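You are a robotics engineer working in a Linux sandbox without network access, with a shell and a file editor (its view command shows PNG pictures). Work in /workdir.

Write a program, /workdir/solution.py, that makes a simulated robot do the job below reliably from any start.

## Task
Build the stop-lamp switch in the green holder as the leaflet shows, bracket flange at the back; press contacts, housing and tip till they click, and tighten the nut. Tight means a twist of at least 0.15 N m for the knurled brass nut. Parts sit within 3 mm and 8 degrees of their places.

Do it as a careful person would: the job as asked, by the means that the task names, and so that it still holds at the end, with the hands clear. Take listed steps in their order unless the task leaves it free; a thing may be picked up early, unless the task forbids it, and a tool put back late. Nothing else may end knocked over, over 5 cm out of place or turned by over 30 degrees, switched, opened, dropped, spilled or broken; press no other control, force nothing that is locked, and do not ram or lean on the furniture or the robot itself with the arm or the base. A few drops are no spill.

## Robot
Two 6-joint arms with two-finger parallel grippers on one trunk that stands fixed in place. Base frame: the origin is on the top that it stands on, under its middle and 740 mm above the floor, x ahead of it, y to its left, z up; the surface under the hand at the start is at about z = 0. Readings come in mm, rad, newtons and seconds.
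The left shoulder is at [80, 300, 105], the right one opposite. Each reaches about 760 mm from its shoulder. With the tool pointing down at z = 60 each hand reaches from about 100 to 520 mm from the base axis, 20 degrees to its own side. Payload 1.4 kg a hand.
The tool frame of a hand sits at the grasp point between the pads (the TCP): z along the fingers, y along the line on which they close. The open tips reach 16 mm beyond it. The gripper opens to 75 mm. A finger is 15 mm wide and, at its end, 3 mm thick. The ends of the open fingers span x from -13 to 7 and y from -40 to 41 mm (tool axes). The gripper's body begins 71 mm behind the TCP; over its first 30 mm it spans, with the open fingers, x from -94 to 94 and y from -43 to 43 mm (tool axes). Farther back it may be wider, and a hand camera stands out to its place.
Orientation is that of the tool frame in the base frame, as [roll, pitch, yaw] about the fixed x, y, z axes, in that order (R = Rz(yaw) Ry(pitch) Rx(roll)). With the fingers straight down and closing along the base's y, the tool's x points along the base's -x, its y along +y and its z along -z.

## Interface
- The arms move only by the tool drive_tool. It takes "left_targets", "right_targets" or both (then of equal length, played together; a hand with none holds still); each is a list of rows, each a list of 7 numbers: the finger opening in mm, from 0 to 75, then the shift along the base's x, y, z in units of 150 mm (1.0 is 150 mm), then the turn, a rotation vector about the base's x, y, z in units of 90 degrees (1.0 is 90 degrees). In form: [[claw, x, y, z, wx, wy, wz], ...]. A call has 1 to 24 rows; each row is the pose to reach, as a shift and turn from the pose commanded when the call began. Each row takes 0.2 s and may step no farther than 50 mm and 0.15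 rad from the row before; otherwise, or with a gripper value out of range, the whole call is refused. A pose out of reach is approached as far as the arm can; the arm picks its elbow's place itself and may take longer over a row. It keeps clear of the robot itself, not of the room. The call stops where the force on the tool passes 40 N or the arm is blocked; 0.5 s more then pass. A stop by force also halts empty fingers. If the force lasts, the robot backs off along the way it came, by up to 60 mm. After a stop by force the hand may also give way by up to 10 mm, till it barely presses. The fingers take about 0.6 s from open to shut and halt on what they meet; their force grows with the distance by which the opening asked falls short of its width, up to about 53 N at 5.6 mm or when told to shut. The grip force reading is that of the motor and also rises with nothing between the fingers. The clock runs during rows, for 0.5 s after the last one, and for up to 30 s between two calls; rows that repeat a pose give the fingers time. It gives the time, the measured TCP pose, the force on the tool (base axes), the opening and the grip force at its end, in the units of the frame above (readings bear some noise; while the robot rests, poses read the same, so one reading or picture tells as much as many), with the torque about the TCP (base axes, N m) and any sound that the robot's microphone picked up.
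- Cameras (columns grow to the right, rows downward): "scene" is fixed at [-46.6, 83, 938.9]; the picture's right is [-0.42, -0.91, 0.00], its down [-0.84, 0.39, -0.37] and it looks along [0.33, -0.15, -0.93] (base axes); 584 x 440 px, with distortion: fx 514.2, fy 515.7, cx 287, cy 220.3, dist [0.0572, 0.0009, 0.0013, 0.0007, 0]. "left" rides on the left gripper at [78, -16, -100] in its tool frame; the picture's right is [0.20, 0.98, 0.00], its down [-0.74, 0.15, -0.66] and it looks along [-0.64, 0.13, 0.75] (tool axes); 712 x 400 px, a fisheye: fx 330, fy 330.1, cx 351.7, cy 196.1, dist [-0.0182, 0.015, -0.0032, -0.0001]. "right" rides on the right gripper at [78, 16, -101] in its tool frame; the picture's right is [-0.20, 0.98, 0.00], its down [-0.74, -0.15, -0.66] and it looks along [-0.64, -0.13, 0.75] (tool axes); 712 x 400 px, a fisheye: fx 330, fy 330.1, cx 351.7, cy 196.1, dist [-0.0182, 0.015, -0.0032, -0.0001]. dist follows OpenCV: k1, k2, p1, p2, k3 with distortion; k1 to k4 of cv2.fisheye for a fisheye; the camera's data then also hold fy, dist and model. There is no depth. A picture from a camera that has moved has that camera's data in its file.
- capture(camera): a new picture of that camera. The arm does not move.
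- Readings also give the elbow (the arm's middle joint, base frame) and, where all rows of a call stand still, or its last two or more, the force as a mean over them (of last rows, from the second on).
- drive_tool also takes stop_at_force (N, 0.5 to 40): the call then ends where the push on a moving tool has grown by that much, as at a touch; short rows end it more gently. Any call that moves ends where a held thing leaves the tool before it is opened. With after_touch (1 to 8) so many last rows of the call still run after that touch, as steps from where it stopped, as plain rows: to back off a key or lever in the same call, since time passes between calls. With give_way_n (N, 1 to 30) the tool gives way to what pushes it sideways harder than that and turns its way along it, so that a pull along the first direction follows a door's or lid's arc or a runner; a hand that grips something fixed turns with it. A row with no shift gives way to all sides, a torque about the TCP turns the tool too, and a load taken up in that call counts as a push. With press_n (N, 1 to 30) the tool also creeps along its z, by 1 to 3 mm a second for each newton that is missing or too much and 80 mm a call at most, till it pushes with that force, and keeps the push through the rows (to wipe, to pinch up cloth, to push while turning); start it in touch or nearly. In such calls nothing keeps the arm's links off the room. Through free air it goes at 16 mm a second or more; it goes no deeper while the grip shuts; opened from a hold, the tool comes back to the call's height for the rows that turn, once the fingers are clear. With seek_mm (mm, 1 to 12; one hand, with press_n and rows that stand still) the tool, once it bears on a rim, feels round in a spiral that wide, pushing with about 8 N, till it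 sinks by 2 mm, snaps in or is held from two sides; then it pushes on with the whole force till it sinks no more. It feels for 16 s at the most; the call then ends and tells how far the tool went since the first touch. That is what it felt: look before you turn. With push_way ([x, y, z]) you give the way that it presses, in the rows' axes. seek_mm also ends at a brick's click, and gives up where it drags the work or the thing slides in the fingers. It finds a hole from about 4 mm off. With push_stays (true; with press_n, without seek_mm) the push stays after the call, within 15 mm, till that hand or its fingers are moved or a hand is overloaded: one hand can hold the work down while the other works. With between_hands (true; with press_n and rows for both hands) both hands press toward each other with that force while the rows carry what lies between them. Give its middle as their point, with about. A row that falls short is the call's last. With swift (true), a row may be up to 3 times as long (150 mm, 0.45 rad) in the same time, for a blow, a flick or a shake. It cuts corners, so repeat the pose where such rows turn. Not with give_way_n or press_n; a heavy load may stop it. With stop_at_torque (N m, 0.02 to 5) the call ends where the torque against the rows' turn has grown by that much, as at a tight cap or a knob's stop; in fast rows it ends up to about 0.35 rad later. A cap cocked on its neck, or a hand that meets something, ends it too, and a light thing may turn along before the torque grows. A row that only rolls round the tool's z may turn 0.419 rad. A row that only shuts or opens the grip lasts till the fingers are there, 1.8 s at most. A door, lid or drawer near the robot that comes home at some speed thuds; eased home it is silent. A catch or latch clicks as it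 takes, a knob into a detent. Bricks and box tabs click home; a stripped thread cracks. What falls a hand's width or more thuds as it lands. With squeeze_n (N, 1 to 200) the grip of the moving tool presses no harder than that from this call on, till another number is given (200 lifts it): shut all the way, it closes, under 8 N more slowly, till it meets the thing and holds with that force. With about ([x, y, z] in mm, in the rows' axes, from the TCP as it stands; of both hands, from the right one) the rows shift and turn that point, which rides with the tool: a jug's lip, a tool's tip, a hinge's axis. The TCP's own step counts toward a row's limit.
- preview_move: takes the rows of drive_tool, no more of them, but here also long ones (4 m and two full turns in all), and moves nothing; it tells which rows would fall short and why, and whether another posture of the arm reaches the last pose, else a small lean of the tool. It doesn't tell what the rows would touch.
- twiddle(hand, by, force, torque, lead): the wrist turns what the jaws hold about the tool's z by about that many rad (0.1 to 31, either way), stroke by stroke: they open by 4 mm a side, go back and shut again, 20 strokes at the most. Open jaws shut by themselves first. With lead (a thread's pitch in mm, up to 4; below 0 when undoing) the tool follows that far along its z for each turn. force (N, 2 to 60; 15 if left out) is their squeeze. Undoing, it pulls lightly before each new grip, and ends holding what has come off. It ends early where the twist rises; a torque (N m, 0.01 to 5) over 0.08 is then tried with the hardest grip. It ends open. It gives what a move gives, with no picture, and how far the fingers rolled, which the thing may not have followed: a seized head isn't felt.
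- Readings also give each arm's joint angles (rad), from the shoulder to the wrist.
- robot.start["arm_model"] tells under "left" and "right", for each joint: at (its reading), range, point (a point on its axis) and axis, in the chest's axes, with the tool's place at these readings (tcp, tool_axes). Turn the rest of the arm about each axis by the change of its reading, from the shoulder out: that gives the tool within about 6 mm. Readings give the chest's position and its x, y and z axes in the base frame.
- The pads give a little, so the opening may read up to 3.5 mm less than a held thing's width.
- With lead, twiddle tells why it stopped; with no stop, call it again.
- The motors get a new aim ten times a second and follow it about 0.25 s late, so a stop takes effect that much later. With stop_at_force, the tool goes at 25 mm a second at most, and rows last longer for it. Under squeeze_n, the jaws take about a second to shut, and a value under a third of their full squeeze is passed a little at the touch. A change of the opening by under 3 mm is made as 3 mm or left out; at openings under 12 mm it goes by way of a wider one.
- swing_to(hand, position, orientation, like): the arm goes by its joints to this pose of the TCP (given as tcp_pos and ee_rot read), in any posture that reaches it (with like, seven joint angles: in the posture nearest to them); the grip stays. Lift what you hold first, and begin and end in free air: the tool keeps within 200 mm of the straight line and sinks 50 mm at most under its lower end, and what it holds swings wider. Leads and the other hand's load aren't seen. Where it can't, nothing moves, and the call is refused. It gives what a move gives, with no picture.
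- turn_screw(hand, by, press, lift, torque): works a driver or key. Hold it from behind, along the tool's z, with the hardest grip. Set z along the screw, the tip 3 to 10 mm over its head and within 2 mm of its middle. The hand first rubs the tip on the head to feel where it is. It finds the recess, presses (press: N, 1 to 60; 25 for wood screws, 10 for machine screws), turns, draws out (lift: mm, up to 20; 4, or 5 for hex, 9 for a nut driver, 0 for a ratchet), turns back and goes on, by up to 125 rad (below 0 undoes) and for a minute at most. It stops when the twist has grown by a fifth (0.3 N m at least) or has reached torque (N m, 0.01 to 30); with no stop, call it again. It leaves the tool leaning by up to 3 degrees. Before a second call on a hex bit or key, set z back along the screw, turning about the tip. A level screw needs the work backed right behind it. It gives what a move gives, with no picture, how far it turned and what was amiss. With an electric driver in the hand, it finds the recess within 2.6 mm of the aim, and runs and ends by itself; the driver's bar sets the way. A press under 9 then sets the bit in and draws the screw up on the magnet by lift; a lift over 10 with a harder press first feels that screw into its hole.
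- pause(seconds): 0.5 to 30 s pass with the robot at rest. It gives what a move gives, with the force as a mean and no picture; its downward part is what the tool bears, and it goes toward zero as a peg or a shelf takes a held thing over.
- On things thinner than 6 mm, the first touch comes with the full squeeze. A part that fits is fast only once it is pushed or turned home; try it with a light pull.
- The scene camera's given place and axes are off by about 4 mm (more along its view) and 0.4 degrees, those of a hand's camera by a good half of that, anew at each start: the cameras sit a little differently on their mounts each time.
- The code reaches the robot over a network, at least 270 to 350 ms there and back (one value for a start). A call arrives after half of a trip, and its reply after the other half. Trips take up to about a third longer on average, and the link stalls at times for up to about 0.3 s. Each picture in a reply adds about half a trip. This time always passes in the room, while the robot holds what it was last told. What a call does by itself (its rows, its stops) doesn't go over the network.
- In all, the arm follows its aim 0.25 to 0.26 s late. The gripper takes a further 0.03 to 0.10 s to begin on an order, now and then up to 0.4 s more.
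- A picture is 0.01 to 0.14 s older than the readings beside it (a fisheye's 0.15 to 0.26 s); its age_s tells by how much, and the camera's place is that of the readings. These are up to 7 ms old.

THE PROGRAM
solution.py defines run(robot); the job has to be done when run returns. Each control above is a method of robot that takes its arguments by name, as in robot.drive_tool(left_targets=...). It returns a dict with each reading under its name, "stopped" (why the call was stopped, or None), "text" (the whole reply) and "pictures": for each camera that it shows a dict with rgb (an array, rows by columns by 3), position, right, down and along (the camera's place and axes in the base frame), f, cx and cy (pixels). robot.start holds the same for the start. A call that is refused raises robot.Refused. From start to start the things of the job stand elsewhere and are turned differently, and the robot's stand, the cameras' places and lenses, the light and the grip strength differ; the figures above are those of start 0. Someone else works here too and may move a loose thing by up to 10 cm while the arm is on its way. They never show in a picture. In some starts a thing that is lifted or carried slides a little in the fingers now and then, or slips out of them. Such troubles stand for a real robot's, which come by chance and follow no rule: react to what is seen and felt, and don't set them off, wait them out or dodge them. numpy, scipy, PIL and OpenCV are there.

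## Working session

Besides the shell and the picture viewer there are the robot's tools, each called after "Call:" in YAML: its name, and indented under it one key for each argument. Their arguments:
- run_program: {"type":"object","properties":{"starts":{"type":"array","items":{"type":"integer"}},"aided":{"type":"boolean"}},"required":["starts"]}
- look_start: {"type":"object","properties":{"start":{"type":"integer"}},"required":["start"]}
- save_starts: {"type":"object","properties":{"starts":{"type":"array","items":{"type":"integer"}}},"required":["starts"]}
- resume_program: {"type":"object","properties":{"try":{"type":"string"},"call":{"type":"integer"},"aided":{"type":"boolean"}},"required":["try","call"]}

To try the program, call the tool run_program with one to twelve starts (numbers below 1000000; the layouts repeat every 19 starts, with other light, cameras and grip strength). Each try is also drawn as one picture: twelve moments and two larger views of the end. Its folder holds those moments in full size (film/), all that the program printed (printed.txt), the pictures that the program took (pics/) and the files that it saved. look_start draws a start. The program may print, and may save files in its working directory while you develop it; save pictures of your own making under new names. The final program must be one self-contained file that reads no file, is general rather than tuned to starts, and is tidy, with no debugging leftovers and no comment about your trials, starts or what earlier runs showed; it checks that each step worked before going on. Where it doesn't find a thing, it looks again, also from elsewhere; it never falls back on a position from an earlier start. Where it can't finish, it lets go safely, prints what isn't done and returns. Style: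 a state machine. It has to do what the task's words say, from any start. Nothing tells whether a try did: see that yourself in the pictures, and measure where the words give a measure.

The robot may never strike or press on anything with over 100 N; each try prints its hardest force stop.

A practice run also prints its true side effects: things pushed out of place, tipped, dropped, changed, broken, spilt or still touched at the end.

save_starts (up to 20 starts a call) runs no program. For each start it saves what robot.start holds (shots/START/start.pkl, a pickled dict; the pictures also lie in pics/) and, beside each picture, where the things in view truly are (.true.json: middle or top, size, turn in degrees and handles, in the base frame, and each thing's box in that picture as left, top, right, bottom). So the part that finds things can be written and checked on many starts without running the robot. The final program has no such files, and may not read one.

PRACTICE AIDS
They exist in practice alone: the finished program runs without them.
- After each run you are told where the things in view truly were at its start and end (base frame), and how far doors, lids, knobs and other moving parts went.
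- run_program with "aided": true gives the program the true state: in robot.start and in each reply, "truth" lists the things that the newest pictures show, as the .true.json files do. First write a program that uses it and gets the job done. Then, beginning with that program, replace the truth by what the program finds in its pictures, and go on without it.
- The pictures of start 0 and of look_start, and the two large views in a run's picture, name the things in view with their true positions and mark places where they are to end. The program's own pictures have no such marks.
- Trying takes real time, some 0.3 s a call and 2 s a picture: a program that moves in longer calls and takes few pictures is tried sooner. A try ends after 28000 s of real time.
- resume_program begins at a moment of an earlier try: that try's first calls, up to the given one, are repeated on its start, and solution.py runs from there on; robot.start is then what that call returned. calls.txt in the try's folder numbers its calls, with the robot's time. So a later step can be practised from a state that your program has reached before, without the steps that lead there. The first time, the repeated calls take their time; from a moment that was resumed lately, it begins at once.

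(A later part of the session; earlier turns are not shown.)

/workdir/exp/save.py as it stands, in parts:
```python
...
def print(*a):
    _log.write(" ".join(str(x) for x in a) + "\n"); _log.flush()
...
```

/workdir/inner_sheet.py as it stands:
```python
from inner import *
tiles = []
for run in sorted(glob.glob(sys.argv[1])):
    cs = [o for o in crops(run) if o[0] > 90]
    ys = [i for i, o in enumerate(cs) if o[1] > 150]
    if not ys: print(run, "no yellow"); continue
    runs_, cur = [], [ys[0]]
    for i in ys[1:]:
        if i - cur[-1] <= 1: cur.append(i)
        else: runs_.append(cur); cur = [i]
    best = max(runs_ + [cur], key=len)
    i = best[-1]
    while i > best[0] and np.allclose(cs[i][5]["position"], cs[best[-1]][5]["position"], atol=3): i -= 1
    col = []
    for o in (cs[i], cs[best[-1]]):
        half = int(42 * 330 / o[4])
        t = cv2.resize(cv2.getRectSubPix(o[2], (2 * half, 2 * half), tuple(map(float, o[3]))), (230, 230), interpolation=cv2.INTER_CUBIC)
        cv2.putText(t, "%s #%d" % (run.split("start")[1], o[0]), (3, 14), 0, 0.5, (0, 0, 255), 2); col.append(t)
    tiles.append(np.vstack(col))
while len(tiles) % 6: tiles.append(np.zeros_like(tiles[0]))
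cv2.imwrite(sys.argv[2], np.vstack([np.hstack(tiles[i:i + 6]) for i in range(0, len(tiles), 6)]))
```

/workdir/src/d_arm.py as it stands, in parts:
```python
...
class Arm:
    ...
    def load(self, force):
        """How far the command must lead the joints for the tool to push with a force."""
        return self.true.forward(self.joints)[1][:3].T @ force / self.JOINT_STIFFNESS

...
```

View /workdir/v/a.png

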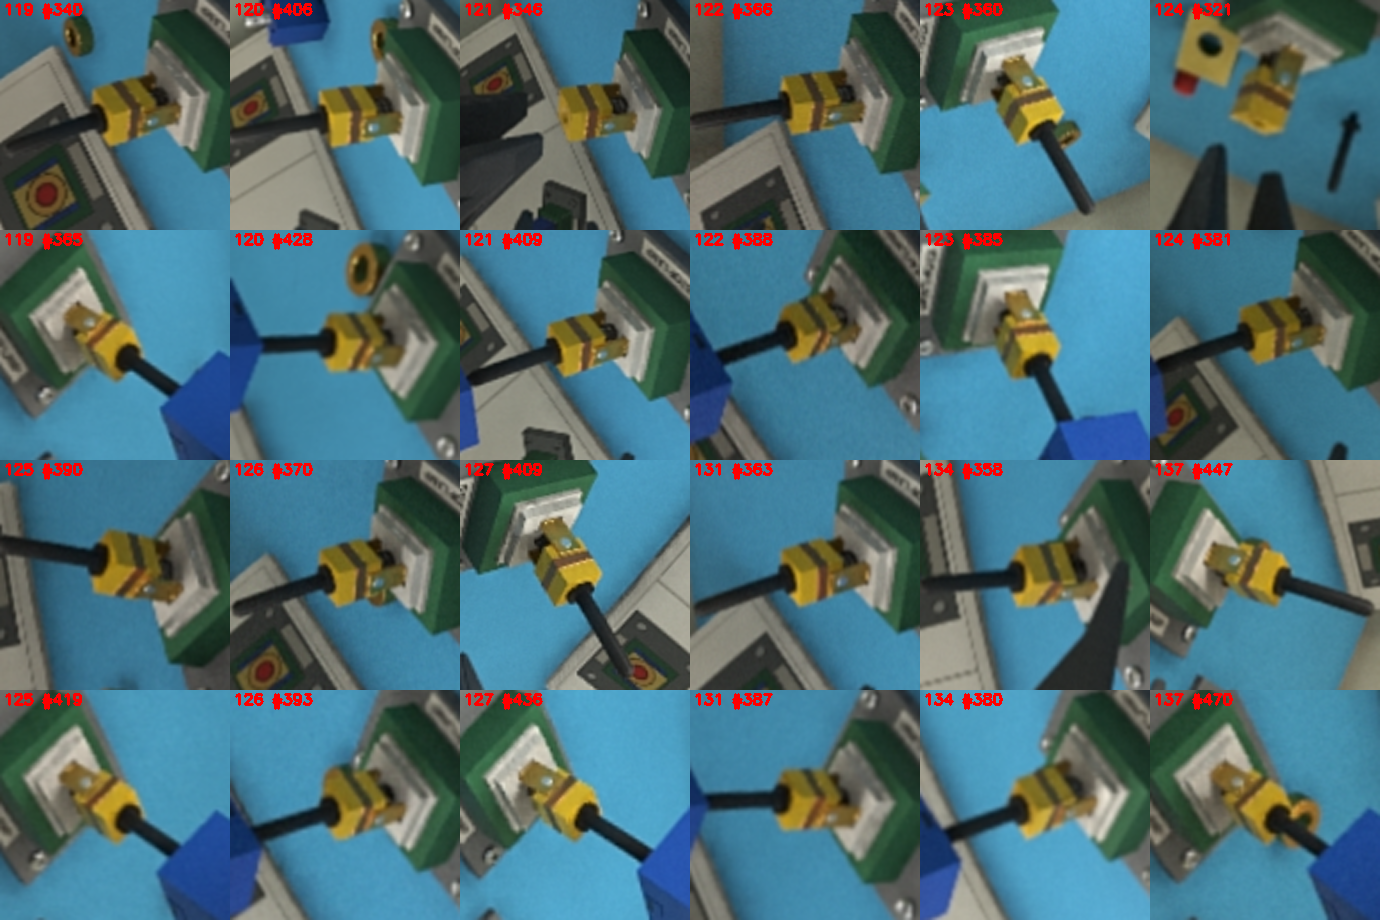

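View /workdir/v/b.png

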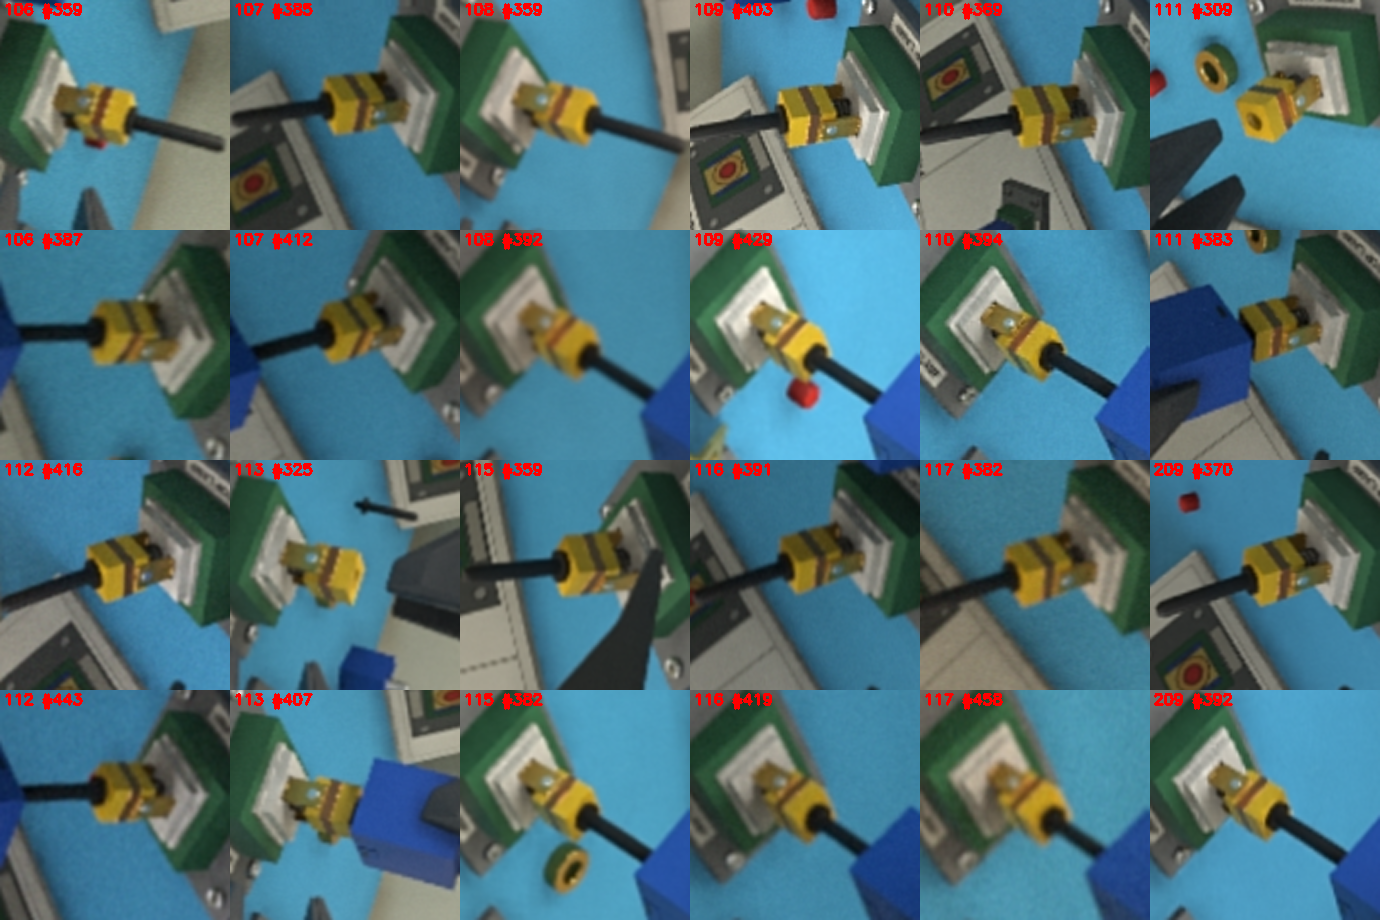

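```bash
cd /workdir
python3 - <<'EOF'
import glob, json, re, numpy as np, cv2
run="/workdir/runs/046_start137"
fs = sorted(glob.glob(run + "/pics/*_right.json"), key=lambda f: int(re.findall(r"(\d+)_right", f)[0]))
print(" ".join("%s:%s" % (re.findall(r"(\d+)_right", f)[0], ",".join("%d" % v for v in json.load(open(f))["position"])) for f in fs if int(re.findall(r"(\d+)_right", f)[0]) > 640))
EOF
```

```text
643:307,-151,185 659:307,-153,206 663:278,-100,180 665:281,-97,129 667:282,-96,117 673:278,-94,143 677:300,1,240 681:298,13,214 692:301,13,206 707:297,13,223 712:298,-151,211 720:239,-32,191 728:241,-33,190 735:242,-34,190 742:243,-33,188 750:242,-33,189 757:242,-33,188 824:242,-33,188 891:242,-34,188 959:242,-32,188 1025:244,-33,187 1062:283,-147,205 1064:292,43,185 1066:295,51,137 1069:292,50,124 1079:296,49,143 1083:304,0,242 1087:299,-10,241 1091:293,-7,223 1099:289,-3,221 1107:292,-5,221 1123:290,-3,240
```

```bash
cd /workdir && for r in runs/041_* runs/042_*; do echo -n "$(basename $r | cut -d_ -f2):$(grep -c "EXTRA.*snap" $r/log.txt) "; done; echo; cat runs/041_*/log.txt runs/042_*/log.txt | grep EXTRA | sed 's/^[^ ]* //' | sort | uniq -c | sort -rn | head; diff <(sed -n '/def press/,/def release/p' bak/src_14/i_job.py) <(sed -n '/def press/,/def release/p' src/i_job.py) && echo same; cmp solution.py runs/046_start134/solution.py && cmp solution.py runs/045_start106/solution.py && echo identical; grep -h "nut: tight" runs/04[56]_*/printed.txt | sort | uniq -c; cat runs/04[56]_*/printed.txt | grep -v "tightened\|is built" | cut -c1-70 | sort | uniq -c
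```

```text
start83:4 start84:4 start86:4 start87:4 start88:4 start90:4 start91:4 start92:4 start93:4 start100:4 start101:4 start102:4 start103:4 start104:4 start105:4 start118:4 start94:4 start95:3 start96:4 start97:4 start98:4 
     83 EXTRA drive_tool {'heard': 'snap'}
      1 EXTRA drive_tool {'stopped in row 8 (right hand)': 'the held thing left the tool; the commanded pose is now the measured one'}
      1 EXTRA drive_tool {'stopped in row 20 (right hand)': 'the held thing left the tool; the commanded pose is now the measured one'}
      1 EXTRA drive_tool {'stopped in row 10 (right hand)': 'the held thing left the tool; the commanded pose is now the measured one'}
same
identical
      3 nut: tightened with 0.20 N m
      1 nut: tightened with 0.21 N m
     13 nut: tightened with 0.22 N m
      3 nut: tightened with 0.23 N m
      2 nut: tightened with 0.24 N m
      1 nut: tightened with 0.26 N m
      1 nut: tightened with 0.28 N m
      2 base: it isn't where it was
      2 bracket: it has left the fingers
      1 bracket: stopped in row 10 (right hand): the held thing left the tool;
      1 bracket: stopped in row 3 (right hand): the held thing left the tool; 
      2 bracket: stopped in row 6 (right hand): the held thing left the tool; 
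      1 housing: it isn't where it was
      2 nut: it isn't where it was
      1 nut: stopped in row 5 (right hand): the held thing left the tool; the 
      1 slider: it jams at the entry
      1 slider: stopped in row 5 (right hand): the held thing left the tool; t
      1 washer: stopped in row 9 (right hand): the held thing left the tool; t
      1 washer: the fingers didn't close on it as planned
```

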